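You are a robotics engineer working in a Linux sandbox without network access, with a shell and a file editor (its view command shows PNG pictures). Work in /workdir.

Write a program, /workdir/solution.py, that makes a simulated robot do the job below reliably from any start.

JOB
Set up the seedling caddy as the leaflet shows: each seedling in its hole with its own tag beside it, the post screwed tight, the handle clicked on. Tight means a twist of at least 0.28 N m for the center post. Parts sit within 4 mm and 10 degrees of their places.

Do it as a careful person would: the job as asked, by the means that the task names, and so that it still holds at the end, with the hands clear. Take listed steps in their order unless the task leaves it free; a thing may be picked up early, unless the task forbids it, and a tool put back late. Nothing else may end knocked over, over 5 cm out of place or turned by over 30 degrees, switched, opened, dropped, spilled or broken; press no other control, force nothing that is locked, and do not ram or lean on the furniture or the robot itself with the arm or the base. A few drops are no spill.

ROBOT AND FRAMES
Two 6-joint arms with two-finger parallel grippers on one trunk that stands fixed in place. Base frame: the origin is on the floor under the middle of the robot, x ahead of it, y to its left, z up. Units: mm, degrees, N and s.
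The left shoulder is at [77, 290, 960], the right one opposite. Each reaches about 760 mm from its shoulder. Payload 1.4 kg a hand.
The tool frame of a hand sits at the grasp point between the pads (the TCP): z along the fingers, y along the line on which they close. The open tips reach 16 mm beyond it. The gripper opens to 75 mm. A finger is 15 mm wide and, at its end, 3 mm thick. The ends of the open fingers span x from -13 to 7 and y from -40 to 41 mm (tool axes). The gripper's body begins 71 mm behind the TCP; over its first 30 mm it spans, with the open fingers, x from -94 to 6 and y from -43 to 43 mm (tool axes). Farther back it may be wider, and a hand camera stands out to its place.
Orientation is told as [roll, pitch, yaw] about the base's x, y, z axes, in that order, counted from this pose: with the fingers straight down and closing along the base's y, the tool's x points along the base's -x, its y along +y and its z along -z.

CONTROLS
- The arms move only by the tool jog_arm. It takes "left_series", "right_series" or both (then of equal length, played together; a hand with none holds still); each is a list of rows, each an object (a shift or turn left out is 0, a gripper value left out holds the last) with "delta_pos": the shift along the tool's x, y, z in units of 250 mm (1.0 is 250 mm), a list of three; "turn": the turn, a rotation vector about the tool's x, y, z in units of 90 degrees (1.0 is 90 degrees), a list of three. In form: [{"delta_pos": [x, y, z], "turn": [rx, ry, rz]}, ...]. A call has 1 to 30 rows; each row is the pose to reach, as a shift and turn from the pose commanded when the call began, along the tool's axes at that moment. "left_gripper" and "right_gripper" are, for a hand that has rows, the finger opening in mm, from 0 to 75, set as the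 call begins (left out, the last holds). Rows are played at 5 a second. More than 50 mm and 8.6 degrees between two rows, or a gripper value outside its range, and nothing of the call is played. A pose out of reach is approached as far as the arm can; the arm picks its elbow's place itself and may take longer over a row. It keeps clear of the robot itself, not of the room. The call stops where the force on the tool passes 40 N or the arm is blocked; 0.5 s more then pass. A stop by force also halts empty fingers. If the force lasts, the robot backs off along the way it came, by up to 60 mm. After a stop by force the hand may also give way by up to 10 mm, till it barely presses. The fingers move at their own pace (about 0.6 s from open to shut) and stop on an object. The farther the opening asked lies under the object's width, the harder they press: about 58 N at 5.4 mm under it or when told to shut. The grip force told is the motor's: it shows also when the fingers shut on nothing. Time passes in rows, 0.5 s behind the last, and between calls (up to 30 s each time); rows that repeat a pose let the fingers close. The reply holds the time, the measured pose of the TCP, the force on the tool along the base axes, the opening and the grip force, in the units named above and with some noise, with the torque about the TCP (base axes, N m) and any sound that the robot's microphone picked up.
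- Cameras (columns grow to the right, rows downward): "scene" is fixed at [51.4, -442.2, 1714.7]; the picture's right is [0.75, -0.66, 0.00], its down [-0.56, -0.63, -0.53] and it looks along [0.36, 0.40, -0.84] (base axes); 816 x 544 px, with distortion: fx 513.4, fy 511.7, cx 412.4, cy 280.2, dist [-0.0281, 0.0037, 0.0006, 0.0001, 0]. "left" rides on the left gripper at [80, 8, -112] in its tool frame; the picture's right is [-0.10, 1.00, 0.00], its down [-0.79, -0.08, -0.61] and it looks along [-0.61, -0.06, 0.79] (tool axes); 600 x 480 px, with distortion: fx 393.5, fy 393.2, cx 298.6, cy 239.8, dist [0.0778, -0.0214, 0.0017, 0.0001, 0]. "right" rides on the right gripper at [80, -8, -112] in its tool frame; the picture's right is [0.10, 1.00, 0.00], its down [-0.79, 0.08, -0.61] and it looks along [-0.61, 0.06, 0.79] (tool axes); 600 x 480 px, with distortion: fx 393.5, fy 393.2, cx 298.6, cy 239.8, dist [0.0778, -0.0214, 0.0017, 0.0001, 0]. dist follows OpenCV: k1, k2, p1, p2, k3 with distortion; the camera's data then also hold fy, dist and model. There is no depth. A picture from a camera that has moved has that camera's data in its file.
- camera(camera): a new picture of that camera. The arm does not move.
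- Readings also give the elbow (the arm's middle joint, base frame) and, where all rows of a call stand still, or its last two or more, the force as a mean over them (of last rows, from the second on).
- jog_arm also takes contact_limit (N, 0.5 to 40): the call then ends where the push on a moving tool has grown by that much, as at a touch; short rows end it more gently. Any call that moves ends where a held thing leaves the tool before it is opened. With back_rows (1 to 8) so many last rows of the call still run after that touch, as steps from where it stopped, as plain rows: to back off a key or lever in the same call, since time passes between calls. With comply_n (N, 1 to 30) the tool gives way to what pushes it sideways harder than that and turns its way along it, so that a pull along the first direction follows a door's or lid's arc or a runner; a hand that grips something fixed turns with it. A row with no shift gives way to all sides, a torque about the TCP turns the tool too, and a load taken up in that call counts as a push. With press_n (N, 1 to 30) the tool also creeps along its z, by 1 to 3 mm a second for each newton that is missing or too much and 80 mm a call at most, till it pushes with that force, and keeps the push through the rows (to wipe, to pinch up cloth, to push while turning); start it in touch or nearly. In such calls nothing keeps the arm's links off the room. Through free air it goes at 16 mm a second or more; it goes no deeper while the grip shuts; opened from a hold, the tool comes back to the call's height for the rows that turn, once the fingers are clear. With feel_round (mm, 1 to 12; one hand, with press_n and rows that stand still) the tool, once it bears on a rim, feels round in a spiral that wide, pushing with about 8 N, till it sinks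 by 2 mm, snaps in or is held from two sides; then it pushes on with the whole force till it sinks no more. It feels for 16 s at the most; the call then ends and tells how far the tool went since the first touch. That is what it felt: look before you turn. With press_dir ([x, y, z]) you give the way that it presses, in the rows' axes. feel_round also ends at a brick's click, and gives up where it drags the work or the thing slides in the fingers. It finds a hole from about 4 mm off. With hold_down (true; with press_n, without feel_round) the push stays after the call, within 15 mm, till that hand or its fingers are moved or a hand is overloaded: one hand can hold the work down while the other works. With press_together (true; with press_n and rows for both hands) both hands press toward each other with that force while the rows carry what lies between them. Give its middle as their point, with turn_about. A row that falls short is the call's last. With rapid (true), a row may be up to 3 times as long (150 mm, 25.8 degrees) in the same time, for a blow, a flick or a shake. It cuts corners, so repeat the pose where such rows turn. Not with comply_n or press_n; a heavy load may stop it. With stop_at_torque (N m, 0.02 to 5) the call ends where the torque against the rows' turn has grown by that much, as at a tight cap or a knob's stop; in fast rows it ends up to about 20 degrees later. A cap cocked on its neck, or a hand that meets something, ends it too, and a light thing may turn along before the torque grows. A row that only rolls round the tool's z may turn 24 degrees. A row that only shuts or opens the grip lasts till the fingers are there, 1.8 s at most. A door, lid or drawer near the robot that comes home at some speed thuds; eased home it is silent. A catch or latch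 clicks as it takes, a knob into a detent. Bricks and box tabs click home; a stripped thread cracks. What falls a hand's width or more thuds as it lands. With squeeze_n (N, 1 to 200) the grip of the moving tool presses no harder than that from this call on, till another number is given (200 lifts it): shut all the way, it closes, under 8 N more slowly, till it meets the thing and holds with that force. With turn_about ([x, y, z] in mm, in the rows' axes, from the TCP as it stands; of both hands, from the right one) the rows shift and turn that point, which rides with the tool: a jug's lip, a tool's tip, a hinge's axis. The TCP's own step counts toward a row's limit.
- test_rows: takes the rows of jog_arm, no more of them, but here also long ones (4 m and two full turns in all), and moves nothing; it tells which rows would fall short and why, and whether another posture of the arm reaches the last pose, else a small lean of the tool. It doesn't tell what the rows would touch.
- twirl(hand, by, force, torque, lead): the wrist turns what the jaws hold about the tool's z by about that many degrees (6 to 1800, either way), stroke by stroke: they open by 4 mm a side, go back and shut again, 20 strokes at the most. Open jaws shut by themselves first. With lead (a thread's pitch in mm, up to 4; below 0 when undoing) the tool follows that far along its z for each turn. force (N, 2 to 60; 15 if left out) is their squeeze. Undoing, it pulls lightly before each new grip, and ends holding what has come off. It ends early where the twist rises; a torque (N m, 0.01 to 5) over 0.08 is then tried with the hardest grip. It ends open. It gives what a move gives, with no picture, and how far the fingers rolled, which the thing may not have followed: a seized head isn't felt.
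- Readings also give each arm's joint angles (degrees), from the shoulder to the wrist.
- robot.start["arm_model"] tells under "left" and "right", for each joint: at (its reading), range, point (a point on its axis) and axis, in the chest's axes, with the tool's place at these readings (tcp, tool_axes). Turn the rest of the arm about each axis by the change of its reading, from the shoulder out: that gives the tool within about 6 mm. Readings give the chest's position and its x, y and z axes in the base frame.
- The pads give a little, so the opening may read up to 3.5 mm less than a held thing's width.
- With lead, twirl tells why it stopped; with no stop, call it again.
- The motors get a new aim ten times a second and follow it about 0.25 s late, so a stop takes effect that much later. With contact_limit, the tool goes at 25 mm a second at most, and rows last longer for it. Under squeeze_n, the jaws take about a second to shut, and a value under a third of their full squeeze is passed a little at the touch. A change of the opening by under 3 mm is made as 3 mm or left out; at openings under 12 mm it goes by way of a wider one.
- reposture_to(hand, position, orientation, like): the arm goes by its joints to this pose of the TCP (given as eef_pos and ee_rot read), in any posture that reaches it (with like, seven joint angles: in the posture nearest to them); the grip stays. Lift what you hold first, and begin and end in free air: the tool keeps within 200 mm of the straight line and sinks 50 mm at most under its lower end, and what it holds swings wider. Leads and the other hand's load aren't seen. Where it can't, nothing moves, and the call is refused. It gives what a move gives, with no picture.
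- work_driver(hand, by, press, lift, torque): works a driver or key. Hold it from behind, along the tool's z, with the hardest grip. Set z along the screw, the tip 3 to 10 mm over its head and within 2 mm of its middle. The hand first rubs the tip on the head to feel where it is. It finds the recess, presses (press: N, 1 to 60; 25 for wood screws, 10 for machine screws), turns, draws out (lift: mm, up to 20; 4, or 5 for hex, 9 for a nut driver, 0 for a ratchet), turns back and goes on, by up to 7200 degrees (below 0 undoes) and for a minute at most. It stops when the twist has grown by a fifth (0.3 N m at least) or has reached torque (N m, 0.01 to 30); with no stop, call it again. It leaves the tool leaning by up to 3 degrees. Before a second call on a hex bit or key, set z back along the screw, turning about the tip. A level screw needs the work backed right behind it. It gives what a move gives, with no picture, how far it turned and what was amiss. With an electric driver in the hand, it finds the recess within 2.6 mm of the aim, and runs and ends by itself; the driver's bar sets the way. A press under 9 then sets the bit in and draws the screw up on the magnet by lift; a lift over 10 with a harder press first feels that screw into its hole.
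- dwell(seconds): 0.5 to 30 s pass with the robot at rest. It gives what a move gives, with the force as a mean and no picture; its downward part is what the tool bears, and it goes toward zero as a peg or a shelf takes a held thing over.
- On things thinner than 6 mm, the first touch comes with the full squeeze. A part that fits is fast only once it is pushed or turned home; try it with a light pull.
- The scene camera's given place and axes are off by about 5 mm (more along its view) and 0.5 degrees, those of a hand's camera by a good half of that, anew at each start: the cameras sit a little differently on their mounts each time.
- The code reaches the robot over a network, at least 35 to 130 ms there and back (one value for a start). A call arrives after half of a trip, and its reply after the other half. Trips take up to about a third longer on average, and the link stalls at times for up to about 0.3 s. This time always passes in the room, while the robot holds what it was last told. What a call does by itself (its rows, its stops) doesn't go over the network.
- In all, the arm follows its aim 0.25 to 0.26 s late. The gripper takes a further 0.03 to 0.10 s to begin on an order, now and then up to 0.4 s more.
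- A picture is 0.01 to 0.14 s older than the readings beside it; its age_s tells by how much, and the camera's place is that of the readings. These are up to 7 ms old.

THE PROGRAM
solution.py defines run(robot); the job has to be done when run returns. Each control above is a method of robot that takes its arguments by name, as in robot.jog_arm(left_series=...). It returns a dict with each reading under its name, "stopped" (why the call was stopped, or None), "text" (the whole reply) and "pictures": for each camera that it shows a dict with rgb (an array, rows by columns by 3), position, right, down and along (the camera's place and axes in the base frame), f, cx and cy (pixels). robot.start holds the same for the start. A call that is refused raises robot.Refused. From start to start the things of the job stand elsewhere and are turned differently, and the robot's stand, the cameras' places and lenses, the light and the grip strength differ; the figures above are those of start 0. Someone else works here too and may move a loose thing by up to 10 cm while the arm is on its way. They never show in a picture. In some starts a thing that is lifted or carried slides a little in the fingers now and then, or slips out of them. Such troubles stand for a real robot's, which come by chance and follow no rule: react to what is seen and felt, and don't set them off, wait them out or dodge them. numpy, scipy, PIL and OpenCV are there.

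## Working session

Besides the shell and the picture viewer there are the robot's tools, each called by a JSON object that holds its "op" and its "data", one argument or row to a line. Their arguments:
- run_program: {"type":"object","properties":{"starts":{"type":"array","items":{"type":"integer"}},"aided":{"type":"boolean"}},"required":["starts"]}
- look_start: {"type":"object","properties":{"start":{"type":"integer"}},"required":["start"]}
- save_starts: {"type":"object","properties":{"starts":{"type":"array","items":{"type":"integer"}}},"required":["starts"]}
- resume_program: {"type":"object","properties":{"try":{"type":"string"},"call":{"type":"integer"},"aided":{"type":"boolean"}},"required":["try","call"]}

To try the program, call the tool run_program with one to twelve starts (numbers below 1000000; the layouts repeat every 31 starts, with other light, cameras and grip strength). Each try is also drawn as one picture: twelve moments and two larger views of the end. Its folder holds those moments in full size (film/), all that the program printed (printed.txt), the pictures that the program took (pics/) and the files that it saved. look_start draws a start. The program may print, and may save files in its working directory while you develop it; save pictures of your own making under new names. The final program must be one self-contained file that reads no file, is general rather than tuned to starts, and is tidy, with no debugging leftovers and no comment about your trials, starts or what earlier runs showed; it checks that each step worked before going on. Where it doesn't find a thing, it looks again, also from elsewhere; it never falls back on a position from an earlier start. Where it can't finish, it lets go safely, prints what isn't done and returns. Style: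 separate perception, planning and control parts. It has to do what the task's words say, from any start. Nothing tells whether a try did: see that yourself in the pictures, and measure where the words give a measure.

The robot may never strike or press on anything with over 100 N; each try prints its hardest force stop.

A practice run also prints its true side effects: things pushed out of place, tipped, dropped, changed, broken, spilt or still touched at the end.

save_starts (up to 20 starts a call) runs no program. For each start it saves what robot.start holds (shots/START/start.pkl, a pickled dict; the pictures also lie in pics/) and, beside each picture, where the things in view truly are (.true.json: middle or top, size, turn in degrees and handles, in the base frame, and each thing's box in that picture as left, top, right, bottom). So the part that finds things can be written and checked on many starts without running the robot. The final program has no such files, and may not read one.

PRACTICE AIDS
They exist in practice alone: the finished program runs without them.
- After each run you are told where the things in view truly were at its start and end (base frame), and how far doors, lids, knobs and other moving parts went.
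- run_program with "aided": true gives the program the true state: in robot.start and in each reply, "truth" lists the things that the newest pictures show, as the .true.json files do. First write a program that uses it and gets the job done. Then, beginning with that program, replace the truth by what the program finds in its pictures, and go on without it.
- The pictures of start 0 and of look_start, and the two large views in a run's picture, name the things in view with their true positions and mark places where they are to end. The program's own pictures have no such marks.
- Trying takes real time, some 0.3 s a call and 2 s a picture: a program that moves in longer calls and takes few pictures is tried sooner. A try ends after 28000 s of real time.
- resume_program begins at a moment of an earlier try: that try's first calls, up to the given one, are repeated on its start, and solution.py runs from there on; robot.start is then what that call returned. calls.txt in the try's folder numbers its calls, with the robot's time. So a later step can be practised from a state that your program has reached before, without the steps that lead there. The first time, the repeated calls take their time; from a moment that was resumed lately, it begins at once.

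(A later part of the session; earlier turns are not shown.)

```bash
cd /workdir/dev; cat src/50_planning.py; cat dbg.py e1.py e5.py res.sh lg.sh
```

```text
# ---------------------------------------------------------------------------------------------------
# Planning: where to look from, how to grasp, and which way to go
# ---------------------------------------------------------------------------------------------------

STANDOFF = 50.0
LIFT = 35.0
HOVER = 20.0
NEVER = np.inf


class Obstacles:
    """Placed solids, for clearance tests."""

    def __init__(self, placed):
        self.planes, bounds = [], []
        for solid, frame in placed:
            normals, corners = solid.planes[:, :3] @ frame[:3, :3].T, carry(frame, solid.corners)
            self.planes.append((normals.T, solid.planes[:, 3] - normals @ frame[:3, 3] + 3 * solid.soft))
            bounds.append((corners.min(0), corners.max(0)))
        self.low, self.high = np.moveaxis(np.array(bounds), 1, 0)

    def clearance(self, frames, skin, enough=15.0):
        """For each pose of a skin of points, its distance from the nearest solid, up to what is enough."""
        points = carry(frames.reshape(-1, 4, 4), skin)
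        least = np.full(len(points), enough)
        near = np.all((points.min(1)[:, None] < self.high + enough) & (points.max(1)[:, None] > self.low - enough), -1)
        for index in np.flatnonzero(near.any(0)):
            chosen = np.flatnonzero(near[:, index])
            close = np.all((points[chosen] > self.low[index] - enough) & (points[chosen] < self.high[index] + enough), -1)
            rows, columns = np.nonzero(close)
            normals, offsets = self.planes[index]
            np.minimum.at(least, chosen[rows], (points[chosen[rows], columns] @ normals + offsets).max(1))
        return least.reshape(frames.shape[:-2])


def lines(frames, ways, distances):
    """Each pose shifted along its way by each of the distances."""
    return pose(np.asarray(ways)[..., None, :] * np.asarray(distances, float)[:, None]) @ frames[..., None, :, :]


def shortfall(values, least, ample):
    """A cost of 1 at the least value that will do, falling to 0 at an ample one."""
    return np.where(values < least, NEVER, (np.clip(ample - values, 0, None) / (ample - least)) ** 2)


def cheapest(bounds, extra_cost):
    """The index and cost of the best choice, where extra costs are slow to get and never negative."""
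    best = (None, NEVER)
    for index in np.argsort(bounds):
        if bounds[index] >= best[1]:
            break
        best = min(best, (index, bounds[index] + extra_cost(index)), key=lambda pair: pair[1])
    return best


def subdivided(side, corners, shift, angle):
    """Joint angles along straight lines through the corners, in steps of the tool no longer than given."""
    steps = [corners[:1]]
    for start, end in zip(corners, corners[1:]):
        tools = tool_at(side, np.linspace(start, end, 13))
        changes = change_between(tools[:-1], tools[1:])
        count = int(np.ceil(12 * max(length(changes[:, :3]).max() / shift, length(changes[:, 3:]).max() / angle)))
        steps.append(np.linspace(start, end, count + 1)[1:])
    return np.vstack(steps)


def likeliest_spot(misses, leeway):
    """Where a hole most likely lies, after pecks that missed it at these offsets from where it was seen."""
    spots = np.column_stack(grid(np.linspace(-4, 4, 33), np.linspace(-4, 4, 33), [0])) * leeway
    chances = (1 + (length(spots) / (2 * leeway)) ** 2) ** -2
    for miss in misses:
        chances *= 1 - 0.9 * np.exp(-(length((spots - miss)[:, :2]) / leeway) ** 2)
    return spots[chances.argmax()]


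def off_centre(side, tools, point):
    """How far a point lies toward the border of the picture, which is at 1."""
    seen = carry(inverse(tools @ camera_mount(side)), point)
    across, down = np.degrees(np.arctan2(seen[..., 0], seen[..., 2])), np.degrees(np.arctan2(seen[..., 1], seen[..., 2]))
    return np.maximum(np.abs(across) / 35, np.abs(down + 6) / 24)


@dataclass(eq=False)
class Berth:
    """A place for a thing: its equally good poses in the caddy's frame, and the lift at which it comes free there."""
    shape: Shape
    poses: np.ndarray
    depth: float = 0.0
    kind: str = None

    @classmethod
    def upright(cls, shape, place, depth, kind=None):
        return cls(shape, pose(place, rot(Z, np.arange(0, 360, shape.period or 15.0))), depth, kind)

    @property
    def name(self):
        return f"{self.kind} {self.shape.name}" if self.kind else self.shape.name

    def miss(self, caddy, frame):
        """How far a pose is from the berth: across and above it (mm), and in angle."""
        changes = change_between(self.poses, inverse(caddy) @ frame)
        angle = length(changes[:, 3:]).min() if self.shape.period else angle_between(caddy[:3, 2], frame[:3, 2])
        return length(changes[0, :2]), changes[0, 2], angle

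    def holds(self, caddy, thing):
        across, above, angle = self.miss(caddy, thing.frame)
        return not thing.held and thing.kind == self.kind and across < 5 and -6 < above < 3 and angle < 7


POST_SEAT, THREAD, SNAP = PLATE_SEAT + HUB_TOP, 5.5, 1.5
PLATE_BERTH = Berth.upright(PLATE, PLATE_SEAT * Z, STUD_TIP - PLATE_SEAT + 4)
CUP_BERTHS = [Berth.upright(CUP, (*at, TRAY_FLOOR), PLATE_SEAT - TRAY_FLOOR, kind) for at, kind in LEAFLET.items()]
TAG_BERTHS = [Berth.upright(TAG, (*at, PLATE_SEAT), SOCKET_TOP, kind) for at, kind in SOCKETS.items()]
POST_LOOSE, POST_BERTH = (Berth.upright(POST, (POST_SEAT + rise) * Z, STUD_TIP - POST_SEAT - rise) for rise in (THREAD, 0))
HANDLE_LOOSE, HANDLE_BERTH = (Berth.upright(HANDLE, (POST_SEAT + POST_SHOULDER + rise) * Z, POST_TOP - POST_SHOULDER - rise)
                              for rise in (SNAP, 0))
HANDLE_ANY_WAY = Berth(HANDLE, HANDLE_LOOSE.poses[0] @ pose(axes=rot(Z, np.arange(0, 360, 10.0))), HANDLE_LOOSE.depth)


@dataclass
class Transfer:
    """One carry: the arm, the tool in the thing's frame, where it ends, and the open hand's way at each end."""
    side: int
    grasp: np.ndarray
    berth: Berth
    goal: np.ndarray
    way_in: np.ndarray
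    way_out: np.ndarray
    opening: float
    cost: float


class Station:
    """Rates the tool poses at which one arm takes a thing up or sets it down."""
    WAYS = np.array([0.0, 0.5, 1.0])
    GRAZE = 9.0

    def __init__(self, planner, side, thing, opening, rise=LIFT):
        self.planner, self.side, self.shape, self.rise = planner, side, thing.shape, rise
        self.obstacles = Obstacles([(solid, shifted(frame, -self.GRAZE * Z) if solid in BENCH.solids[:2] else frame)
                                    for solid, frame in planner.world.solids(without=[thing])])
        self.open_hand = hand_skin(side, opening)
        self.extremes = self.open_hand[ConvexHull(self.open_hand).vertices]
        self.least_gap = -5 if thing.held else 1
        self.known = {}

    def bound(self, frames, grasps):
        """For each pose of the thing and each grasp, the cost that follows from the floor and the arm's posture."""
        tools = frames[..., None, :, :] @ grasps
        floors = carry(frames, self.shape.corners)[..., 2].min(-1, keepdims=True)
        costs = (angle_between(tools[..., :3, 2], -Z) / 50) ** 2
        heights = tools[..., 2, :3] @ self.extremes.T + tools[..., 2, 3:] - np.minimum(floors, BOARD_TOP)[..., None]
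        costs += 2 * shortfall((heights + 9 * (self.extremes[:, 2] > 0)).min(-1), 6, 12)
        usable = costs < NEVER
        costs[usable] += 3 * shortfall(self.planner.room(self.side, lines(tools[usable], Z, (0, self.rise))).min(-1), 3, 20)
        return costs + self.planner.distaste(self.side, tools)

    def rate(self, frame, grasp):
        """The cost of how tight it is there, and the best way for the open hand to come or go."""
        tool = frame @ grasp
        key = np.round(tool[:3] * (30, 30, 30, 1)).astype(int).tobytes()
            self.known[key] = self.examine(frame, tool)

    def examine(self, frame, tool):
        if self.obstacles.clearance(tool, self.open_hand, 2.0) < 1.5:
            return NEVER, Z
        ways = unit(np.outer(self.WAYS, Z) - np.outer(1 - self.WAYS, tool[:3, 2]))
        stops = lines(tool, ways, (0, 8, 18, 32, STANDOFF))
        gaps = self.obstacles.clearance(stops, self.open_hand, 12.0)
        own = Obstacles([(solid, frame) for solid in self.shape.solids]).clearance(stops, self.open_hand, 4.0)
        costs = 4 * shortfall(gaps.min(1), 1.5, 9) + shortfall(gaps[:, -1], 4, 12) + shortfall(own.min(1), self.least_gap, 4)
        costs += shortfall(self.planner.room(self.side, stops).min(1), 2, 8)
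        costs += 2 * np.clip(off_centre(self.side, stops[:, -1], carry(frame, self.shape.centre)) - 0.5, 0, 1) ** 2
        rise = self.obstacles.clearance(lines(tool, Z, (15, LIFT)), hand_skin(self.side, self.shape.width), 8.0)
        return costs.min() + 2 * shortfall(rise.min(), 1.5, 8), ways[costs.argmin()]


class Errand:
    """Plans how one thing gets to a berth: in one carry, or with stopovers at which it is grasped anew.

    A makeshift errand also considers the spare grasps, and opens the fingers less.
    """
    REGRASP, MOST_CARRIES = 3.0, 3

    def __init__(self, planner, thing, berth, holder, makeshift=False):
        shape = thing.shape
        self.world, self.thing, self.berth = planner.world, thing, berth
        self.opening = shape.width + 9 if makeshift else shape.opening
        self.stations = [Station(planner, side, thing, self.opening, max(LIFT, berth.depth + HOVER)) for side in SIDES.values()]
        present = [inverse(thing.in_tool)[None]] if thing.held else []
        self.grasps = np.vstack([*present, shape.grasps, *(shape.spare_grasps if makeshift else ())])
        self.holds = list(itertools.product(self.stations, self.grasps))
        self.holder = holder

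    def plan(self):
        """The first carry, with the cost of the whole errand; None if there is no way."""
        direct = self.search([], NEVER)
        if self.thing.settled or direct and direct.cost < self.REGRASP + 2:
            return direct
        return self.search(self.stopovers(), direct.cost if direct else NEVER) or direct

    def search(self, stopovers, limit):
        """Takes the cheapest chain by the bounds and looks at it closely, till one bears the close look."""
        ends = [(None, None)] + [(berth, goal) for berth in (self.berth, *stopovers) for goal in berth.poses]
        frames = np.array([self.thing.frame] + [self.world.caddy @ goal for _, goal in ends[1:]])
        costs = np.hstack([station.bound(frames, self.grasps) for station in self.stations])
        ways = {}
        if self.thing.held:
            present = 0 if self.holder == self.stations[0].side else len(self.grasps)
            costs[0] = np.where(np.arange(len(self.holds)) == present, 0, NEVER)
            ways[0, present] = Z
        while True:
            cost, chain = self.cheapest_chain(costs)
            if cost >= limit:
                return None
            if all(link in ways for link in chain):
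                (station, grasp), end = self.holds[chain[0][1]], ends[chain[1][0]]
                return Transfer(station.side, grasp, *end, ways[chain[0]], ways[chain[1]], self.opening, cost)
            for place, hold in set(chain) - set(ways):
                station, grasp = self.holds[hold]
                extra, ways[place, hold] = station.rate(frames[place], grasp)
                costs[place, hold] += extra

    def cheapest_chain(self, costs):
        """The cost and the pairs of place and hold, from row 0 of the table to one of the berth's rows."""
        first_stop = 1 + len(self.berth.poses)
        waiting = np.where(np.arange(len(costs)) < first_stop, 0.0, NEVER)
        waiting[0], stages = NEVER, []
        for _ in range(self.MOST_CARRIES if first_stop < len(costs) else 1):
            open_rows = np.flatnonzero(waiting < NEVER)
            totals = costs[open_rows] + waiting[open_rows, None]
            onward = costs + totals.min(0)
            stages.append((onward.argmin(1), open_rows[totals.argmin(0)]))
            waiting[first_stop:] = onward[first_stop:].min(1) + self.REGRASP
        place, chain = 0, []
        for holds, places in reversed(stages):
            if not 0 < place < first_stop:
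                chain += [(place, holds[place]), (places[holds[place]], holds[place])]
                place = chain[-1][0]
        return onward[0].min(), chain

    def stopovers(self):
        """Free holes and sockets, and free places on the board."""
        shape, bench, caddy = self.thing.shape, self.world.bench, self.world.caddy
        obstacles = self.stations[0].obstacles
        free = [Berth(shape, other.poses[::1 if shape.period else 6], other.depth) for other in CUP_BERTHS + TAG_BERTHS
                if other.shape is shape and other is not self.berth
                and all(other.miss(caddy, thing.frame)[0] > 30 or thing.held for thing in self.world.all(shape))]
        free += [HANDLE_ANY_WAY] * (shape is HANDLE)
        x, y = grid(np.arange(-150, 91, 60), np.arange(-360, 361, 60))
        places = np.column_stack([x, y, 0 * x])
        spots, standing = carry(bench, places)[:, None, :2], obstacles.high[:, 2] > BOARD_TOP + 2
        gaps = length(spots - np.clip(spots, obstacles.low[standing, :2], obstacles.high[standing, :2])).min(1)
        places = places[(gaps > shape.radius + 15) & (x > shape.radius - 195)]
        return free + [Berth(shape, inverse(caddy) @ bench @ shifted(shape.resting(rest.tilt, np.arange(0, 360, 30.0)), place))
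                       for place in places[::1 + len(places) // 14] for rest in shape.rests if rest.steady]


class Planner:
    MARGIN = 22.0
    RAISING = np.array([0, -1, 0, 1, 0, 0])
    SIGHT = rot(Y, -24) @ Z
    SWEEP_STEP, SWEEP_STEPS = 6.0, 27

    def __init__(self, world):
        self.world, self.calibration = world, world.calibration
        self.shunned = {1: [], -1: []}

    def distaste(self, side, tools):
        """A cost for tool poses near those at which the arm has failed."""
        costs = np.zeros(tools.shape[:-2])
        for failed in self.shunned[side]:
            turned = 3 - np.sum(tools[..., :3, :3] * failed[:3, :3], (-1, -2))
            costs += 4 * np.exp(-turned / np.radians(25) ** 2 - (length((tools - failed)[..., :3, 3]) / 30) ** 2)
        return costs

    def room(self, side, tools):
        return room_left(self.calibration.readings_for(side, tools))

    def tools(self, side, joints):
        return self.calibration.tool(Stance(side, joints, joints, 0))

    def park(self, side):
        return joints_for(side, pose((258, 473 * side, 1000), hand_axes(40 * side, 10)))

    def route(self, side, start, end, skin, without=()):
        """Corners of a clear way between two sets of joint readings, raised as little as will do; None if there is none."""
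        obstacles = Obstacles(self.world.solids(without))
        at_ends = obstacles.clearance(self.tools(side, np.array([start, end])), skin, self.MARGIN)
        best = (-NEVER, None)
        for rises in sorted(itertools.product((0, 4, 9, 15, 23, 33), repeat=2), key=sum):
            raised = np.array([start, end]) + np.outer(rises, self.RAISING)
            corners = np.array([start, *np.clip(raised, np.minimum(raised, LOWEST + 3), np.maximum([start, end], HIGHEST - 3)), end])
            tools = self.tools(side, subdivided(side, corners, 14, 4))
            run = np.concatenate([[0], np.cumsum(length(np.diff(tools[:, :3, 3], axis=0)))])
            needed = np.minimum(self.MARGIN, np.minimum(at_ends[0] + run / 4, at_ends[1] + (run[-1] - run) / 4) - 2)
            gaps = obstacles.clearance(tools, skin, self.MARGIN)
            if np.all(gaps >= needed):
                return corners
            best = max(best, ((gaps - np.minimum(needed, 8)).min(), corners), key=lambda pair: pair[0])
        return best[1] if best[0] >= 0 else None

    def lookout(self, side, target, distance, earlier, floor, without, toward):
        """A tool pose from which the camera sees a point, unlike the earlier camera places; None if there is none."""
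        def dislike(sights):
            repeats = sum(shortfall(angle_between(sights, eye - target), -1, 35) for eye in earlier)
            return 2 * repeats + (angle_between(sights, toward) / 35) ** 2

        return self.best_view(side, target + 12 * np.array([X, -X, Y, -Y, Z]), [distance], floor, without, dislike)

    def side_view(self, side, thing, mouth):
        """A tool pose from which the free arm sees a held thing's foot, across the line of sight of the holding arm."""
        own_sight = unit(self.calibration.camera(self.world.bystander)[:3, 3] - mouth)

        def dislike(sights):
            costs = 4 * (unit(sights) @ own_sight) ** 2 + ((length(sights) - 200) / 130) ** 2
            costs += ((angle_between(sights, Z) - 55) / 15) ** 2
            face_on = np.abs(unit(sights) @ thing.frame[:3, 0])
            return costs + (shortfall(face_on, EDGE_ON + 0.05, 0.4) + 6 * face_on ** 2 if thing.shape.thin else 0)

        foot = mouth + np.vstack([np.outer(np.arange(2, 40, 6), Z), 5 * X + 2 * Z, -5 * X + 2 * Z])
        return self.best_view(side, foot, np.arange(230, 441, 30), BOARD_TOP, [thing], dislike)

    def best_view(self, side, points, distances, floor, without, dislike):
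        """The tool pose with a free view of the points whose line from them to the camera is least disliked."""
        azimuths, tilts, distances = grid(np.arange(-180, 180, 15), np.arange(-30, 61, 7.5), distances)
        axes = hand_axes(azimuths, tilts)
        sights = -distances[:, None] * (axes @ self.SIGHT)
        eyes = points.mean(0) + sights
        tools = pose(eyes - axes @ camera_mount(side)[:3, 3], axes)
        costs = 2 * shortfall(self.room(side, tools), 4, 25) + dislike(sights) + np.where(tools[:, 2, 3] < floor, NEVER, 0)
        placed, obstacles, skin = self.world.solids(without), Obstacles(self.world.solids()), hand_skin(side, 75)

        def hindrance(index):
            hidden = blocked(eyes[index], points, placed).mean()
            return 3 * hidden + shortfall(obstacles.clearance(tools[index], skin, 35.0), 20, 35)

        index, cost = cheapest(costs, hindrance)
        return tools[index] if cost < NEVER else None

    def escape(self, side, tool, skin, without):
        """The tool pose to which a hand gets away most freely."""
        homeward = unit((shoulder(side) - tool[:3, 3]) * (1, 1, 0))
        ways = unit(np.array([Z, Z - tool[:3, 2], -tool[:3, 2], Z + homeward / 2]))
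        stops = lines(tool, ways, (10, 25, STANDOFF))
        merits = Obstacles(self.world.solids(without)).clearance(stops, skin, 8.0).sum(1) - np.arange(4) / 2
        return stops[np.argmax(merits + 5 * np.minimum(self.room(side, stops).min(1) - 2, 0)), -1]

    def free_shift(self, shift):
        """As much of a shift of the caddy as the things round it allow."""
        base, shares = self.world.base, np.linspace(0, 1, 11)
        outline = crease(rounded(98, 122, 12, 3 - PLATE_SEAT), 8)[:, :3]
        skin = np.vstack([outline + rise * Z for rise in (0, 13, 26)])
        gaps = Obstacles(self.world.solids(self.world.riders())).clearance(lines(base.frame, shift, shares), skin, 2.5)
        return shift * shares[np.cumprod(gaps >= min(gaps[0], 2.0)).sum() - 1]

    def sweep(self, post):
        """The arm and the longest clockwise run of tool poses round an upright post's origin."""
        choices = []
        for side, tilt in itertools.product(SIDES.values(), range(0, 51, 10)):
            station = Station(self, side, post, POST.opening)
            grasps = grips(hand_axes(np.arange(720, 0, -self.SWEEP_STEP), tilt), POST_GRIP * Z, 6)
            tools = shifted(grasps, post.frame[:3, 3])
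            free = self.room(side, tools) > 8
            free[free] = station.obstacles.clearance(tools[free], station.open_hand, 8.0) > 5 if free.any() else False
            run = max(np.split(grasps, np.flatnonzero(~free)), key=len)[1:]
            spare = max(0, len(run) - self.SWEEP_STEPS)
            choices.append((len(run) - spare - tilt / 8, side, run[spare // 2:][:self.SWEEP_STEPS]))
        _, side, run = max(choices, key=lambda choice: choice[0])
        if len(run) < 6:
            raise Trouble("no hand can turn the post")
        return side, run

    def push(self, point, without):
        """The arm and the tool pose with which the shut fingers best push down on a point."""
        azimuths, tilts = grid(np.arange(0, 360, 10), np.arange(0, 61, 5))
        axes = hand_axes(azimuths, tilts)
        tools = grips(axes, point - np.minimum(tilts / 5, 6)[:, None] * axes[:, :, 0], 0)
        obstacles, choices = Obstacles(self.world.solids(without)), []
        for side in SIDES.values():
            costs = (tilts / 40) ** 2
            costs += 2 * shortfall(self.room(side, lines(tools, Z, (0, LIFT))).min(1), 3, 20)
            skin = hand_skin(side, 0)
            index, cost = cheapest(costs, lambda index: shortfall(obstacles.clearance(tools[index], skin, 20.0), 8, 20))
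            choices.append((cost, side, index))
        cost, side, index = min(choices, key=lambda choice: choice[0])
        if cost == NEVER:
            raise Trouble("no hand can push there")
        return side, tools[index]


# ---- dev only ----
import pickle, time, io, base64, zlib, os
import builtins
def print(*a,**k):
    with open('log.txt','a') as f: builtins.print(*a,file=f)
np.set_printoptions(precision=2,suppress=True,linewidth=190)
SHAPES={s.name:s for s in (TRAY,PLATE,CUP,TAG,POST,HANDLE,BENCH,TRUNK)}
BERTHS=[PLATE_BERTH,*CUP_BERTHS,*TAG_BERTHS,POST_BERTH,HANDLE_BERTH,HANDLE_ANY_WAY,POST_LOOSE,HANDLE_LOOSE]
CLASSES={c.__name__:c for c in list(globals().values()) if isinstance(c,type) and c.__module__==__name__}
class DBG: robot=None;calls=0;truth=None;pics=0;t0=time.time();job=None;quiet=False;fits=[];log=[]
class Pk(pickle.Pickler):
    def persistent_id(s,o):
        if isinstance(o,Shape): return ('s',o.name)
        if o is DBG.robot: return ('r',)
        if DBG.robot is not None and o is DBG.robot.Refused: return ('f',)
        if isinstance(o,type) and o.__name__ in CLASSES: return ('c',o.__name__)
        for i,b in enumerate(BERTHS):
            if o is b: return ('b',i)
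class Up(pickle.Unpickler):
    def persistent_load(s,p): return (DBG.robot.Refused if DBG.robot else Trouble) if p[0]=='f' else SHAPES[p[1]] if p[0]=='s' else DBG.robot if p[0]=='r' else BERTHS[p[1]] if p[0]=='b' else CLASSES[p[1]]
def dumps(o):
    f=io.BytesIO();Pk(f).dump(o);return f.getvalue()
def mark(name,*extra):
    open('mark_%s.pkl'%name,'wb').write(dumps((DBG.calls,DBG.job,extra)));print('MARK',name,'call',DBG.calls)
def restore(robot,blob):
    DBG.robot=Spy(robot);DBG.calls,DBG.job,extra=Up(io.BytesIO(zlib.decompress(base64.b64decode(blob)))).load();return (DBG.job,*extra)
class Spy:
    def __init__(s,r): s.r=r;s.Refused=r.Refused;s.start={k:v for k,v in r.start.items() if k not in('pictures','truth')}
    def __getattr__(s,n):
        def f(**k):
            r=getattr(s.r,n)(**k);DBG.calls+=1;DBG.last=r
            if n=='camera': DBG.truth=r.get('truth');DBG.pic=r['pictures'][k['camera']];return r
            DBG.clock=r.get('clock')
            snd={k:v for k,v in r.items() if not k.startswith(('left','right','chest','clock','text','stopped','pictures','truth','stops'))}
            if r.get('stopped') or snd: print('   !',DBG.calls,r.get('stopped'),snd)
            return {k:v for k,v in r.items() if k not in('pictures','truth')}
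        return f
def true_err(w,t):
    T=DBG.truth or [];b=[x for x in T if 'board' in x['name']]
    if b: DBG.board=np.array(b[0]['centre'],float)
    c=[x for x in T if t.shape.name in x['name']]
    if not c or not hasattr(DBG,'board'): return ''
    m=carry(inverse(w.bench)@t.frame,{CUP:44*Z,PLATE:3.5*Z}.get(t.shape,t.shape.centre))
    o=np.array([DBG.board[0]+20,DBG.board[1],750]);x=min(c,key=lambda x:length(x['centre']-o-m))
    return 'true %s yaw %s tilt %s err %s'%(x['centre']-o,x.get('yaw'),x.get('tilt'),m-(x['centre']-o))
def tell(t,tag=''):
    w=DBG.job.world;f=inverse(w.bench)@t.frame
    print('  ',tag,t.name,'seen' if w.just_saw(t) else 'UNSEEN',f[:3,3],'yaw %.1f tilt %.1f'%(heading(f[:3,0]),t.tilt),true_err(w,t))
def overlay(w,v):
    im=np.clip(v.rgb,0,255).astype(np.uint8).copy();im=cv2.resize(im,None,fx=2,fy=2,interpolation=cv2.INTER_CUBIC)
    for t in w.things:
        for u in v.pixels(edges_of(v,t.shape,t.frame,w.solids([t]))[0]): cv2.circle(im,tuple(np.round((u+.5)*2-.5).astype(int).tolist()),1,(0,255,255) if w.just_saw(t) else (255,0,0),-1)
    return im
_measure=Observer.measure
def measure(s,t,*a,**k):
    f=_measure(s,t,*a,**k);DBG.fits.append((t,f));return f
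Observer.measure=measure
_observe=Observer.observe
def observe(s):
    w=s.world;DBG.fits=[];t0=time.time()
    if DBG.keep: open('obs_%03d.pkl'%(w.pictures+1),'wb').write(dumps((w,DBG.pic,s.stance,DBG.truth)))
    _observe(s)
    print(' pic %d c%d %s %.1fs'%(w.pictures,DBG.calls,'LR'[s.stance.side<0],time.time()-t0),len(w.things),''.join(t.shape.name[:2].title() for t in w.things if w.just_saw(t)),'|',' '.join('%s:%d/%d'%(t.shape.name[:2],f.agreed,f.seen) for t,f in DBG.fits if f.seen>12 and (f.quality<.7 or t.in_tool is not None or t.is_landmark)),'DOUBT '+','.join(t.name for t in w.things if t.doubted) if any(t.doubted for t in w.things) else '')
    cv2.imwrite('ov_%03d.jpg'%w.pictures,overlay(w,s.view)[:760,:,::-1],[1,85])
DBG.keep=True
Observer.observe=observe
def begin(robot):
    DBG.robot=Spy(robot);DBG.job=Job(DBG.robot);return DBG.job
def off(arm,tool,point=np.zeros(3)): return np.r_[carry(arm.tool,point)-carry(tool,point),change_between(tool,arm.tool)[3:]]

def wrap(cls,name,after=None,before=None):
    f=getattr(cls,name)
    def g(s,*a,**k):
        if before: before(s,*a)
        r=f(s,*a,**k)
        if after: after(s,r,*a)
        return r
    setattr(cls,name,g)
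def _plan(s,p,thing,berth):
    a=(thing.frame@p.grasp)[:3,2];b=(s.world.caddy@p.goal@p.grasp)[:3,2]
    print('PLAN t=%.0f'%DBG.clock,thing.name,'LR'[p.side<0],'cost %.1f tilt %.0f>%.0f az %.0f>%.0f'%(p.cost,angle_between(a,-Z),angle_between(b,-Z),heading(a),heading(b)),p.goal[:3,3],'' if p.berth is berth else 'STOPOVER');tell(thing,'before')
wrap(Worker,'approach',_plan)
wrap(Worker,'take',lambda s,r,t,b:(print('    width',s.arm.opening,s.arm.reading('finger_force'),change_between(inverse(s.plan.grasp),t.in_tool)),tell(t,'held')))
wrap(Worker,'set_down',lambda s,r,b:tell(DBG.carried,'after'),lambda s,b:setattr(DBG,'carried',s.held))
def go_on(j,first,last=99):
    w=j.world
    for i,(name,step) in list(enumerate(j.steps()))[first:last]:
        print('STEP',i,name,'t=%.0f'%getattr(DBG,'clock',0),'real %.0f'%(time.time()-DBG.t0))
        if not j.persist(step): print('FAILED',name);break
        if i==0:
            for t in w.things[1:]: tell(t)
        mark('s%d'%(i+1))
    any(j.persist(functools.partial(j.clear_hands,way)) for way in (j.lay_aside,j.hand_back))
    if DBG.truth:
        for t in w.things[1:]: tell(t)
    print('END t=%.0f real %.0f'%(DBG.clock,time.time()-DBG.t0))
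wrap(Worker,'drag',lambda s,r,t,shift,rise:(print('   dragged',shift),tell(s.world.base)))
def run(robot):
    j=begin(robot);go_on(j,0)
def run(robot):
    j,=restore(robot,BLOB);w=j.world
    w.stand_by(None);j.spotter_out=False;j.refusals=0
    go_on(j,9,16)
#!/bin/sh
# res.sh RUN MARK exp.py
cd /workdir/dev
python3 - "$1" "$2" <<'P' > /tmp/blob.py
import sys,glob,zlib,base64
f=glob.glob('/workdir/runs/%s*/mark_%s.pkl'%(sys.argv[1],sys.argv[2]))[0]
print('BLOB=%r'%base64.b64encode(zlib.compress(open(f,'rb').read())).decode())
P
shift; shift
./build.sh dbg.py /tmp/blob.py "$@"
grep -h MARK /workdir/runs/*/printed.txt | tail -0
#!/bin/sh
# lg.sh RUN_START FIRSTSTEP [LASTSTEP] [pics]
f=$(ls /workdir/runs/$1*/log.txt 2>/dev/null || ls /workdir/runs/$1*/printed.txt)
awk -v a=$2 -v b=${3:-$2} '/^STEP/{p=($2>=a&&$2<=b)} p' $f | grep -v "^MARK" | { if [ -z "$4" ]; then grep -v "^ pic"; else cat; fi; } | sed 's/  */ /g' | uniq -c | sed 's/^ *1 //' | cut -c1-170
```

```bash
cd /workdir/dev; ./lg.sh 037_start137 1 1 pics | head -60; cat src/45_calibration.py | sed -n 1,110p
```

```text
STEP 1 lay the plate on the tray t=82 real 77
 pic 16 c38 L 0.4s 16 TrSeSeSeSeTa | tr:127/135 se:18/38 se:18/39 
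 pic 17 c41 L 0.3s 16 Pl | pl:255/268 po:17/33 po:20/33 
PLAN t=93 plate L cost 0.2 tilt 10>10 az -68>-69 [ 0. 0. 30.] 
 before plate seen [ 31.25 357.27 11.03] yaw 0.9 tilt 0.1 true [ 31. 357. 14.] yaw 91.0 tilt 0 err [0.24 0.27 0.53]
 pic 18 c48 L 0.5s 16 Pl | pl:204/218 po:9/28 po:10/28 DOUBT post
 pic 19 c50 L 0.4s 16 Pl | pl:206/218 po:9/28 po:12/26 DOUBT post
 width 21.8 53.5 [-1.7 -0.02 -0.21 0.15 0. 0.96]
 held plate seen [ 29.62 356.22 40.7 ] yaw 0.1 tilt 0.7 true [ 29. 357. 45.] yaw 90.0 tilt 1 err [ 0.67 -0.77 -0.8 ]
 pic 20 c52 L 0.3s 16 SePlTaTa | pl:202/218 se:17/26 se:17/26 DOUBT post
 peck [0. 0.] [-1.96 -0.36 -8.85] [-0.9, 1.2, -1.2]
 down [-0.52 -0.45 0.2 ] [1.7, -1.9, 2.3]
 pic 21 c63 L 0.3s 16 SeSePlTaTa | tr:0/13 pl:251/267 DOUBT post
 after plate seen [ 0.54 -0.16 30.02] yaw -0.1 tilt 0.2 true [ 0. 0. 33.] yaw 90.0 tilt 0 err [ 0.53 -0.17 0.52]
 pic 22 c66 L 0.4s 16 SePoHaPl | tr:0/81 pl:371/402 DOUBT tray
 pic 23 c68 L 0.2s 16 PoHaPl | tr:0/53 pl:363/401 DOUBT tray
 pic 24 c70 L 0.3s 16 SeSePlSeSeTa | tr:0/54 pl:414/438 DOUBT tray
 pic 25 c72 L 0.3s 16 SeSePlSeSe | pl:379/393 DOUBT tray
 pic 26 c74 L 0.2s 16 SeSePlSeTa | tr:3/24 pl:392/403 DOUBT tray
 pic 27 c76 L 0.2s 16 SePoSePl | pl:388/391 DOUBT tray
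 pic 28 c80 R 0.1s 16 SeSe | DOUBT tray
 pic 29 c82 R 0.4s 16 SeSeSeSeTa | DOUBT tray
 pic 30 c84 R 0.4s 16 SeSeSeSeSeTaTaTaTa | DOUBT tray
 pic 31 c86 R 0.4s 16 PlSeSeSeSeTaTaTaTaTaTa | tr:0/38 pl:127/137 DOUBT tray
 pic 32 c88 R 0.3s 16 SeSePlSeSeSeSeTaTaTa | tr:0/25 pl:53/57 DOUBT tray
 pic 33 c90 R 0.2s 16 SeSeSeSeSe | DOUBT tray
 pic 34 c92 R 0.2s 16 SeSePlSeSe | tr:0/20 pl:110/112 DOUBT tray
 pic 35 c94 R 0.4s 16 SeSePlSeSeSeTa | tr:0/78 pl:263/269 DOUBT tray
 pic 36 c96 R 0.5s 16 SeSePlSeSeSeSeTaTaTaTaTaTa | tr:0/94 tr:26/95 pl:272/280 DOUBT tray
 pic 37 c98 R 0.3s 16 PoPlSeTaTaTa | tr:0/60 pl:342/373 DOUBT tray
 pic 38 c100 R 0.2s 16 SeSePl | tr:2/55 pl:407/410 DOUBT tray
 pic 39 c102 R 0.2s 16 SePl | pl:225/228 DOUBT tray
 pic 40 c104 R 0.3s 16 Pl | pl:137/137 DOUBT tray
 pic 41 c106 R 0.2s 16 PoHaPl | tr:9/33 pl:298/322 DOUBT tray
 pic 42 c108 R 0.2s 16 PoHaPl | tr:0/55 pl:306/327 DOUBT tray
 pic 43 c110 R 0.2s 16 PoHa | DOUBT tray
 pic 44 c112 R 0.1s 16 HaPl | pl:14/14 DOUBT tray
 pic 45 c116 L 0.1s 16 Pl | tr:0/20 pl:60/64 DOUBT tray
 pic 46 c118 L 0.1s 16 | DOUBT tray
 pic 47 c120 L 0.1s 16 Ha | DOUBT tray
 pic 48 c122 L 0.2s 16 PoHaPl | tr:0/33 pl:76/80 DOUBT tray
 pic 49 c125 R 0.2s 16 SeSe | se:28/42 DOUBT tray
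 pic 50 c127 R 0.1s 16 SeSe | DOUBT tray
 pic 51 c130 R 0.1s 16 | DOUBT tray
 pic 52 c132 R 0.1s 16 SeSe | DOUBT tray
 pic 53 c134 R 0.2s 16 SeSeSeSeTaTaTaTa | DOUBT tray
 pic 54 c137 R 0.2s 16 SeSeSeSeSeSeTaTa | DOUBT tray
 pic 55 c139 R 0.3s 16 SeSePlSeSeSeTaTaTa | pl:96/97 se:10/15 DOUBT tray
 pic 56 c141 R 0.3s 16 SeSePlSeSeTaTaTa | pl:185/185 DOUBT tray
 pic 57 c144 R 0.2s 16 SeSeSeSe | DOUBT tray
 pic 58 c147 R 0.1s 16 PoPl | tr:0/51 pl:142/142 DOUBT tray
 pic 59 c149 R 0.2s 16 SePlTa | pl:393/395 ta:31/48 DOUBT tray
 pic 60 c151 R 0.1s 16 Pl | pl:283/286 DOUBT tray
 pic 61 c153 R 0.1s 16 Pl | pl:119/120 DOUBT tray
 pic 62 c155 R 0.3s 16 PoHaPl | tr:0/21 pl:224/235 DOUBT tray
 pic 63 c157 R 0.2s 16 PoHaPl | tr:1/62 pl:138/138 DOUBT tray
 pic 64 c159 R 0.1s 16 PoHa | DOUBT tray
 pic 65 c161 R 0.1s 16 PoHa | DOUBT tray
 pic 66 c165 L 0.1s 16 Ha | tr:0/20 pl:16/29 DOUBT tray
 pic 67 c167 L 0.1s 16 | DOUBT tray


@dataclass
class Stance:
    """An arm's joints as read and as commanded, and its opening."""
    side: int
    read: np.ndarray
    command: np.ndarray
    opening: float


class Calibration:
    """A Kalman filter over what the readings leave open.

    For each arm it holds the joints' offsets and their sag, the pose of the shoulder, the camera's seat, and a small
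    rest that fades as the hand moves on. The poses of the landmarks follow: bench, tray and plate.
    """
    PLAY = np.array([0.15, 0.01, 0.005, 0.03, 0.06, 0.03])
    ARM_MEAN = [0] * 6 + [0, 1.4, 0.3, 4.9, 7, 0] + [0, 0, -3.8, 0, -1, 0] + [0] * 12
    ARM_SPREAD = ([1, 1, 1, 3, 2, 2.5] + [0.01, 0.3, 0.2, 0.6, 1, 0.01] + [13, 4, 4, 0.15, 0.2, 0.01]
                  + [2.5, 2.5, 3, 0.2, 0.2, 0.2] + [0.35] * 3 + [0.08] * 3)
    OFFSET, SAG, SHOULDER, SEAT, REST = np.split(np.arange(30), 5)
    LANDMARKS = dict(zip((BENCH, TRAY, PLATE), np.split(np.arange(60, 78), 3)))
    FIT_SPREAD = spread_of(0.15, 0.06)

    def __init__(self):
        self.state = np.array(2 * self.ARM_MEAN + [0] * 18, float)
        self.spread = np.diag(np.square(2 * self.ARM_SPREAD + [1] * 18))
        self.origins = {}
        self.last_place = {1: np.zeros(3), -1: np.zeros(3)}

    def part(self, side, which, state=None):
        return (self.state if state is None else state)[..., which + 30 * (side < 0)]

    def stand(self, side, state=None):
        """How the whole arm is displaced."""
        return nudged(pose(shoulder(side)), self.part(side, self.SHOULDER, state)) @ pose(-shoulder(side))

    def joint_errors(self, side, joints, lag=0.0, state=None):
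        """True joint angles less their readings; lag is the reading less the command."""
        levers = joint_torques(side, joints, carry(tool_at(side, joints), np.array([-44.0, 0, -110])), -Z)
        sag = self.part(side, self.SAG, state) * levers
        return self.part(side, self.OFFSET, state) + sag + self.PLAY * np.tanh(lag / 0.15) + 0.04 * lag

    def tool(self, stance, state=None):
        joints = stance.read + self.joint_errors(stance.side, stance.read, stance.read - stance.command, state)
        return nudged(self.stand(stance.side, state) @ tool_at(stance.side, joints), self.part(stance.side, self.REST, state))

    def camera(self, stance, state=None):
        return self.tool(stance, state) @ nudged(camera_mount(stance.side), self.part(stance.side, self.SEAT, state))

    def readings_for(self, side, frames):
        """What the joints must read for the tool to be truly at these poses."""
        joints = joints_for(side, inverse(self.stand(side)) @ nudged(frames, -self.part(side, self.REST)))
        return joints - self.joint_errors(side, joints - self.part(side, self.OFFSET))

    def landmark(self, shape, state=None):
        return nudged(self.origins[shape], (self.state if state is None else state)[..., self.LANDMARKS[shape]])

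    def place_landmark(self, shape, frame, spread):
        """Forgets where a landmark was, and begins anew from this pose."""
        index = self.LANDMARKS[shape]
        self.origins[shape] = frame
        self.state[index] = self.spread[index] = self.spread[:, index] = 0
        self.spread[np.ix_(index, index)] = spread

    def copy_landmark(self, source, copy):
        old, new = self.LANDMARKS[source], self.LANDMARKS[copy]
        self.origins[copy], self.state[new] = self.origins[source], self.state[old]
        self.spread[new] = self.spread[old]
        self.spread[:, new] = self.spread[:, old]

    def loosen(self, shape, spread):
        """Allows for a landmark having been pushed."""
        self.spread[np.ix_(self.LANDMARKS[shape], self.LANDMARKS[shape])] += spread

    def arrive(self, stance):
        """Lets the rest fade by how far the hand has come since its last picture."""
        place = tool_at(stance.side, stance.read)[:3, 3]
        kept = np.exp(-(length(place - self.last_place[stance.side]) + 10) / 150)
        self.last_place[stance.side] = place
        rest = self.REST + 30 * (stance.side < 0)
        fade = np.ones(len(self.state))
        fade[rest] = kept
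        self.state, self.spread = self.state * fade, self.spread * np.outer(fade, fade)
        self.spread[np.ix_(rest, rest)] += (1 - kept ** 2) * np.diag(np.square(self.ARM_SPREAD[-6:]))

    def appearance(self, view, stance, landmark, state):
        """Where a landmark would seem to be from the view's assumed pose, and how that changes with the state."""
        states = state + 0.01 * np.vstack([np.zeros(len(state)), np.eye(len(state))])
        frames = view.frame @ inverse(self.camera(stance, states)) @ landmark(states)
        return frames[0], change_between(frames[0], frames[1:]).T / 0.01

    def expect(self, view, stance, landmark):
        """A landmark's pose and its spread, as the view should show it. Landmark maps a state to a pose."""
        frame, slopes = self.appearance(view, stance, landmark, self.state)
        return frame, slopes @ self.spread @ slopes.T + self.FIT_SPREAD

    def absorb(self, view, stance, landmark, fit):
        """Takes in a landmark's fit, and corrects the view's pose."""
        softening = np.linalg.inv(np.eye(6) + fit.information @ self.FIT_SPREAD)
        information, pull, state = softening @ fit.information, softening @ fit.pull, self.state
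        for _ in range(3):
            frame, slopes = self.appearance(view, stance, landmark, state)
            gap = change_between(fit.frame, frame) + slopes @ (self.state - state)
            gain = self.spread @ slopes.T @ np.linalg.inv(np.eye(6) + information @ slopes @ self.spread @ slopes.T)
            state = self.state + gain @ (pull - information @ gap)
        spread = self.spread - gain @ information @ slopes @ self.spread
        self.state, self.spread = state, (spread + spread.T) / 2
        view.frame = self.camera(stance)
```

```bash
cd /workdir/dev; for s in 130 154 142 140 124 127 137 146 150; do echo == $s; ./lg.sh 037_start$s 18 18 | grep -E "peck|seen \[|down|push|Trouble" | grep -v "before\|held\|spotted" | sed 's/ //' | awk '{printf "%s | ", $0; if ($1=="seen"||$1=="down"||$1=="push"||$1=="after") printf "\n"}' | cut -c1-150 | head -22; done 2>&1 | head -120
```

```text
== 130
peck [0. 0.] [-0.24 -0.18 -9.36] [0.8, -1.3, 1.6] | seen [ 0.6 0.02 -9.32] | 
down [ 0.57 -0.6 0.1 ] [3.6, -1.4, -1.9] | 
after handle seen [ 0.12 -2.22 142.86] yaw 179.2 tilt 1.3 true [ 1. -1. 162.] yaw 89.0 tilt 0 err [-0.79 -1.63 -0.66] | 
push 12 [-3.31 -0.88 -0.66 0.77 0.88 -0.19] [1.0, 0.2, 13.1] | 
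push 18 [-3.29 -0.78 -0.75 0.82 0.76 -0.06] [0.4, -0.4, 18.6] | 
push 24 [-4.54 0.61 -3.29 0.83 1.11 -0.02] [0.0, 0.2, 24.0] | 
== 154
peck [0. 0.] [ 1.62 0.73 -1.32] [-2.3, 1.1, 2.6] | seen [ 2.2 1.2 -0.85] | 
peck [-1.54 -0.84] [ 1.56 0.78 -2.06] [-2.5, 2.1, 3.8] | seen [ 1.52 1.14 -1.94] | 
peck [-2.81 -1.64] [ 0.44 0.32 -4.61] [0.2, -0.2, 1.5] | seen [ 0.67 0.45 -4.54] | 
down [ 2.3 2.5 -0.05] [0.8, -1.8, -0.4] | 
after handle seen [ 3. 0.83 142.36] yaw 178.6 tilt 0.2 true [ 2. 1. 162.] yaw 87.0 tilt 0 err [ 0.94 -0.21 -1.16] | 
push 12 [-3.32 2.91 -0.62 1.21 0.66 -0.3 ] [-1.1, -0.5, 10.2] | 
push 18 [-3.01 2.78 -0.74 1.26 0.53 -0.39] [0.9, -2.0, 18.4] | 
push 24 [-3.63 2.81 -2.67 1.28 0.56 -0.4 ] [-2.2, -1.0, 22.4] | 
== 142
peck [0. 0.] [-0.16 0.09 -1.97] [-2.2, 1.5, 2.6] | seen [ 0.5 0.92 -1.53] | 
peck [-0.56 -1.06] [ 0.93 1.21 -1.92] [-1.8, 2.9, 2.2] | seen [ 0.79 1.29 -1.93] | 
peck [-1.32 -2.39] [ 0.46 -0.15 -0.14] [-1.9, 2.3, 4.0] | seen [ 0.27 -0.49 -0.34] | 
peck [-2.35 -2.05] [-0.04 -0.64 -0.32] [-2.4, 1.7, 3.2] | seen [-0.16 -0.53 -0.31] | 
peck [-3.28 -1.25] [-1.02 0.23 -0.39] [-1.2, 1.6, 2.8] | seen [-0.87 0.06 -0.43] | 
peck [-1.42 -1.72] [-0.47 -0.59 -0.13] [-2.3, 1.1, 3.3] | seen [-0.64 -1.09 -0.38] | 
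peck [ 0.29 -1.38] [ 1.84 -2.51 -0.4 ] [-2.4, 1.9, 3.5] | seen [ 1.68 -2.44 -0.36] | 
peck [0.38 0.12] [ 1.37 -2.27 0.12] [-1.4, -0.3, 4.6] | seen [ 0.95 -2.87 -0.2 ] | 
peck [0.97 1.92] [ 1.17 1.49 -5.48] [1.3, -0.7, 0.5] | seen [ 1.18 1.75 -5.38] | 
down [ 0.81 1.62 -0.47] [2.1, -0.7, 0.0] | 
after handle seen [ 1.47 0.31 143.14] yaw 179.5 tilt 0.6 true [ 2. 0. 162.] yaw 90.0 tilt 0 err [-0.38 0.41 -0.38] | 
push 12 [-3.94 1.68 -2.29 0.49 0.69 0.05] [0.2, -0.5, 14.3] | 
== 140
peck [0. 0.] [ 0.74 -0.72 -3.14] [-0.4, 2.2, 3.1] | seen [ 1.18 -0.46 -3.07] | 
peck [-1.03 0.53] [ 0.5 0.22 -1.86] [0.0, 2.4, 2.8] | seen [ 0.03 -0.23 -1.99] | 
peck [-1.27 1.53] [-0.2 -0.34 -1.76] [0.5, 0.5, 3.1] | seen [-0.32 0.05 -1.66] | 
peck [-0.83 2.55] [-0.17 0.08 -1.71] [0.5, 0.7, 3.6] | seen [-0.24 0.49 -1.58] | 
peck [-1.09 0.94] [ 0.61 -0.02 -2.16] [-0.3, 3.2, 2.9] | seen [ 0.35 -0.31 -2.21] | 
peck [-2.38 0.32] [-1.22 -1.76 -0.43] [-0.3, -0.5, 2.6] | seen [-0.82 -1.64 -0.41] | 
peck [-0.97 2.52] [-1.92 0.88 -0.52] [-2.0, 1.8, 2.0] | seen [-1.86 0.71 -0.64] | 
peck [1.18 3.07] [-0.83 0.72 -1.43] [-0.6, 2.8, 2.9] | seen [-0.63 1.02 -1.3 ] | 
peck [2.67 3.41] [ 0.99 0.62 -2.98] [-0.9, 2.7, 1.3] | seen [ 1.02 0.59 -3.02] | 
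peck [2.58 1.52] [ 1.4 0.35 -6.37] [-1.1, 1.0, 1.2] | seen [ 1.17 0.35 -6.45] | 
down [ 1.12 -0.21 -0.57] [0.2, -1.1, 0.3] | 
after handle seen [ -4.12 2.11 143.06] yaw 179.6 tilt 0.8 true [ -3. 2. 162.] yaw 90.0 tilt 0 err [-0.87 0.15 -0.46] | 
push 12 [-2.44 -2.48 -1.09 -0.24 0.42 -0.03] [-3.5, -2.3, 10.9] | 
push 18 [-3.5 -1.72 -2.55 -0.38 0.6 0.09] [-1.4, -0.1, 17.2] | 
== 124
peck [0. 0.] [ 0.67 -1.03 -1.29] [-2.5, 1.7, 3.1] | seen [ 1.08 -0.4 -1.27] | 
peck [-1.18 0.28] [ 0.47 1.41 -2.81] [-1.4, 0.7, 1.8] | seen [ 0.52 1.17 -2.98] | 
peck [-1.96 -0.75] [-0.24 0.76 -3.17] [-1.1, 0.8, 3.2] | seen [ 0.24 0.36 -2.91] | 
peck [-2.76 -1.42] [ 0.17 1.63 -3.88] [-0.8, 2.3, 3.0] | seen [ 0.15 1.84 -4.03] | 
peck [-3.49 -3.13] [-1.13 -0.2 -1.59] [-1.6, 1.3, 2.0] | seen [-0.96 0.15 -1.6 ] | 
peck [-3.03 -4.29] [-0.01 -2.13 -1.18] [-1.7, 0.6, 3.3] | seen [-0.05 -1.7 -1.26] | 
peck [-4.05 -3.94] [-2.05 -2.35 -1.13] [-1.3, 1.6, 2.6] | seen [-1.48 -1.57 -1.08] | 
peck [-4.27 -2. ] [-2.84 -2.79 -1.01] [-1.3, 0.5, 3.4] | seen [-3.24 -2.84 -1.24] | 
peck [-3.27 0.4 ] [-1.67 1.33 -1.51] [-2.0, 1.2, 2.7] | seen [-1.84 0.84 -1.62] | 
peck [-0.87 0.23] [ 0.85 0.91 -1.11] [-2.6, 0.9, 3.1] | seen [ 0.07 0.46 -1.78] | 
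peck [0.76 0.33] [ 1.18 0.27 -2.78] [-4.1, 1.3, 3.6] | seen [ 2.09 1.38 -2.28] | 
peck [ 0.56 -1.69] [ 2.06 0.88 -2.13] [-3.9, 1.8, 2.8] | seen [ 2.15 0.55 -2.03] | 
peck [ 0.1 -3.33] [ 1.98 -2.27 -1.3 ] [-1.0, 1.7, 3.1] | seen [ 2.44 -1.65 -1.11] | 
peck [-2.3 -0.93] [-1.47 -2.76 -1.11] [-3.0, 0.9, 2.8] | seen [-0.88 -2.31 -0.78] | 
peck [-2.52 1.47] [-1.98 -0.51 -0.86] [-1.6, 0.4, 3.9] | seen [-2.8 -1.44 -1.22] | 
peck [-1.4 3.87] [ 0.21 3.54 -2.32] [-0.8, 0.2, 1.8] | seen [-0.4 3.14 -2.74] | 
peck [-0.29 1.47] [ 0.33 2.68 -6.24] [-0.4, 0.0, 2.1] | seen [ 0.56 3.24 -6.22] | 
down [ 1.46 2.66 -0.51] [1.3, -0.3, -0.1] | 
after handle seen [ 0.15 0.06 142.75] yaw -179.9 tilt 0.6 true [ 0. 1. 162.] yaw 90.0 tilt 0 err [ 0.33 -0.94 -0.77] | 
push 12 [-2.53 -0.1 0.71 0.84 0.27 -0.16] [0.1, 0.0, 12.8] | 
push 18 [-2.57 0.01 -0.34 0.85 0.19 -0.11] [-5.3, 1.4, 19.4] | 
== 127
peck [0. 0.] [ 1.09 -2.87 1.44] [-2.0, 1.0, 3.0] | seen [ 1.03 -2.87 1.46] | 
peck [-0.72 2.01] [ 0.84 -1.4 1.43] [-1.4, 0.4, 2.4] | seen [ 0.83 -1.41 1.43] | 
peck [-1.3 3.2] [ 0.73 -0.59 1.47] [0.1, 0.3, 3.1] | seen [ 0.71 -0.59 1.47] | 
peck [-2.22 3.82] [-1.35 0.91 1.17] [-1.0, 0.2, 3.4] | seen [-1.37 0.89 1.17] | 
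peck [-1.05 3.83] [0.13 0.96 1.28] [-2.3, 0.7, 3.4] | seen [0.14 0.99 1.27] | 
peck [-1.78 2.72] [0.12 1.16 1.31] [-0.5, 1.4, 3.3] | seen [0.1 1.19 1.31] | 
peck [-2.48 1.25] [0.34 1.16 1.43] [-1.1, 0.3, 3.1] | seen [0.34 1.22 1.43] | 
peck [-3.35 -0.23] [0.19 0.37 1.29] [-1.6, 1.1, 2.8] | seen [0.16 0.39 1.29] | 
peck [-4.3 -1.13] [-1.71 -3.03 1.37] [0.6, 0.3, 3.3] | seen [-1.73 -3.01 1.36] | 
peck [-3.93 0.35] [-1.62 -2.43 1.33] [0.0, 0.1, 3.5] | seen [-1.64 -2.43 1.33] | 
peck [-3.62 1.62] [-2.17 -1.6 1.39] [0.2, -1.5, 3.0] | seen [-2.2 -1.59 1.39] | 
peck [-2.7 2.32] [-1.61 -0.85 1.2 ] [-1.3, 0.6, 2.8] | seen [-1.68 -0.8 1.2 ] | 
peck [-0.3 3.09] [0.68 0.73 1.29] [-1.1, -0.4, 4.0] | seen [0.65 0.8 1.29] | 
peck [0.92 2.53] [3.37 0.52 0.72] [-2.1, -0.1, 1.9] | seen [3.33 0.52 0.72] | 
peck [0.06 1.75] [3.12 0.18 0.36] [0.1, 0.2, 3.6] | seen [3.09 0.18 0.36] | 
peck [-2.34 0.99] [1.47 0.79 1.22] [0.8, 0.5, 2.9] | seen [1.44 0.83 1.22] | 
peck [-3.77 -0.22] [-1.43 -3.18 1.04] [0.9, 1.5, 4.2] | seen [-1.44 -3.17 1.04] | 
peck [-3.18 1.37] [-1.28 -1.98 1.38] [0.1, -0.6, 3.0] | seen [-1.31 -2. 1.38] | 
peck [-3.31 3.77] [-1.76 -0.25 1.31] [-0.2, -1.4, 2.8] | seen [-1.8 -0.25 1.31] | 
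peck [-2.9 5.83] [-1.18 2.32 1.3 ] [-0.9, -0.5, 3.9] | seen [-1.18 2.33 1.3 ] | 
peck [-0.5 3.43] [2.26 0.86 0.57] [-0.2, -0.4, 3.3] | seen [2.26 0.86 0.57] | 
peck [-0.4 1.78] [2.48 0.63 0.76] [-0.2, -0.2, 3.0] | seen [2.46 0.68 0.75] | 
== 137
peck [0. 0.] [-0.78 -1.34 -2.81] [-1.0, 1.7, 3.1] | seen [-0.11 -0.38 -2.62] | 
peck [0.28 0.9 ] [ 0.54 0.26 -3.08] [-1.3, 1.4, 2.9] | seen [-0.06 0.25 -3.09] | 
peck [1.37 0.93] [ 0.51 1.17 -9.92] [-2.1, 2.9, 2.1] | seen [ 0.55 0.92 -10.12] | 
down [1.09 0.9 0.17] [1.5, -1.7, 1.3] | 
after handle seen [ -0.17 0.64 143.38] yaw 179.4 tilt 0.4 true [ 0. 0. 162.] yaw 89.0 tilt 0 err [-0.21 0.78 -0.14] | 
push 12 [ 0.05 -1.29 0.42 -0.06 -0.32 -0.25] [-5.2, 2.4, 13.5] | 
push 18 [-0.25 -1.78 0.36 0.11 -0.33 -0.24] [-3.4, 2.3, 18.2] | 
push 24 [-1.26 -0.12 -2.36 0.49 0.21 -0.18] [-1.1, 0.8, 23.9] | 
== 146
peck [0. 0.] [-1.51 -0.86 -1.79] [-2.1, 2.5, 2.4] | seen [-1.08 -0.05 -1.18] | 
peck [1.18 0.04] [ 1.06 -0.32 -1.19] [-1.3, 2.4, 1.8] | seen [ 0.7 -0.42 -1.49] | 
peck [0.9 1.17] [ 1.41 0.56 -2.77] [-3.4, 5.0, 3.6] | seen [ 1.58 0.46 -2.9 ] | 
peck [-0.21 1.69] [ 0.03 -0.91 -2.69] [0.1, -0.1, 3.1] | seen [ 0.28 0.03 -2.04] | 
peck [-0.62 2.72] [-1.23 0.26 -1.01] [-0.1, 0.6, 2.4] | seen [-0.75 0. -1.19] | 
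peck [-0.09 3.98] [-0.61 2.43 -0.29] [-1.5, 1.7, 2.6] | seen [-0.52 2.55 -0.23] | 
peck [0.06 1.58] [ 0.62 -0.04 -6.21] [-0.9, 2.4, 1.5] | seen [ 1.2 0.93 -5.55] | 
down [1.72 0.91 0.84] [3.2, -4.3, -1.3] | 
after handle seen [ -4.48 0.28 143.66] yaw 179.2 tilt 0.4 true [ -4. 0. 162.] yaw 89.0 tilt 0 err [-0.38 0.37 0.14] | 
push 12 [-1.21 2.9 -3.13 -0.01 -0.09 0.16] [1.1, 1.3, 10.0] | 
== 150
peck [0. 0.] [ 0.71 0.29 -7.13] [0.3, 0.6, 2.5] | seen [ 0.36 1.01 -6.52] | 
down [-0.16 0.87 1.2 ] [3.1, -1.6, -2.1] | 
after handle seen [ -3.71 1.74 142.54] yaw 178.3 tilt 1.5 true [ -2. 2. 162.] yaw 86.0 tilt 0 err [-1.63 -0.74 -0.99] | 
push 12 [-3.76 2.07 -3.25 0.66 0.86 -0.08] [-2.3, 0.5, 10.9] | 
```

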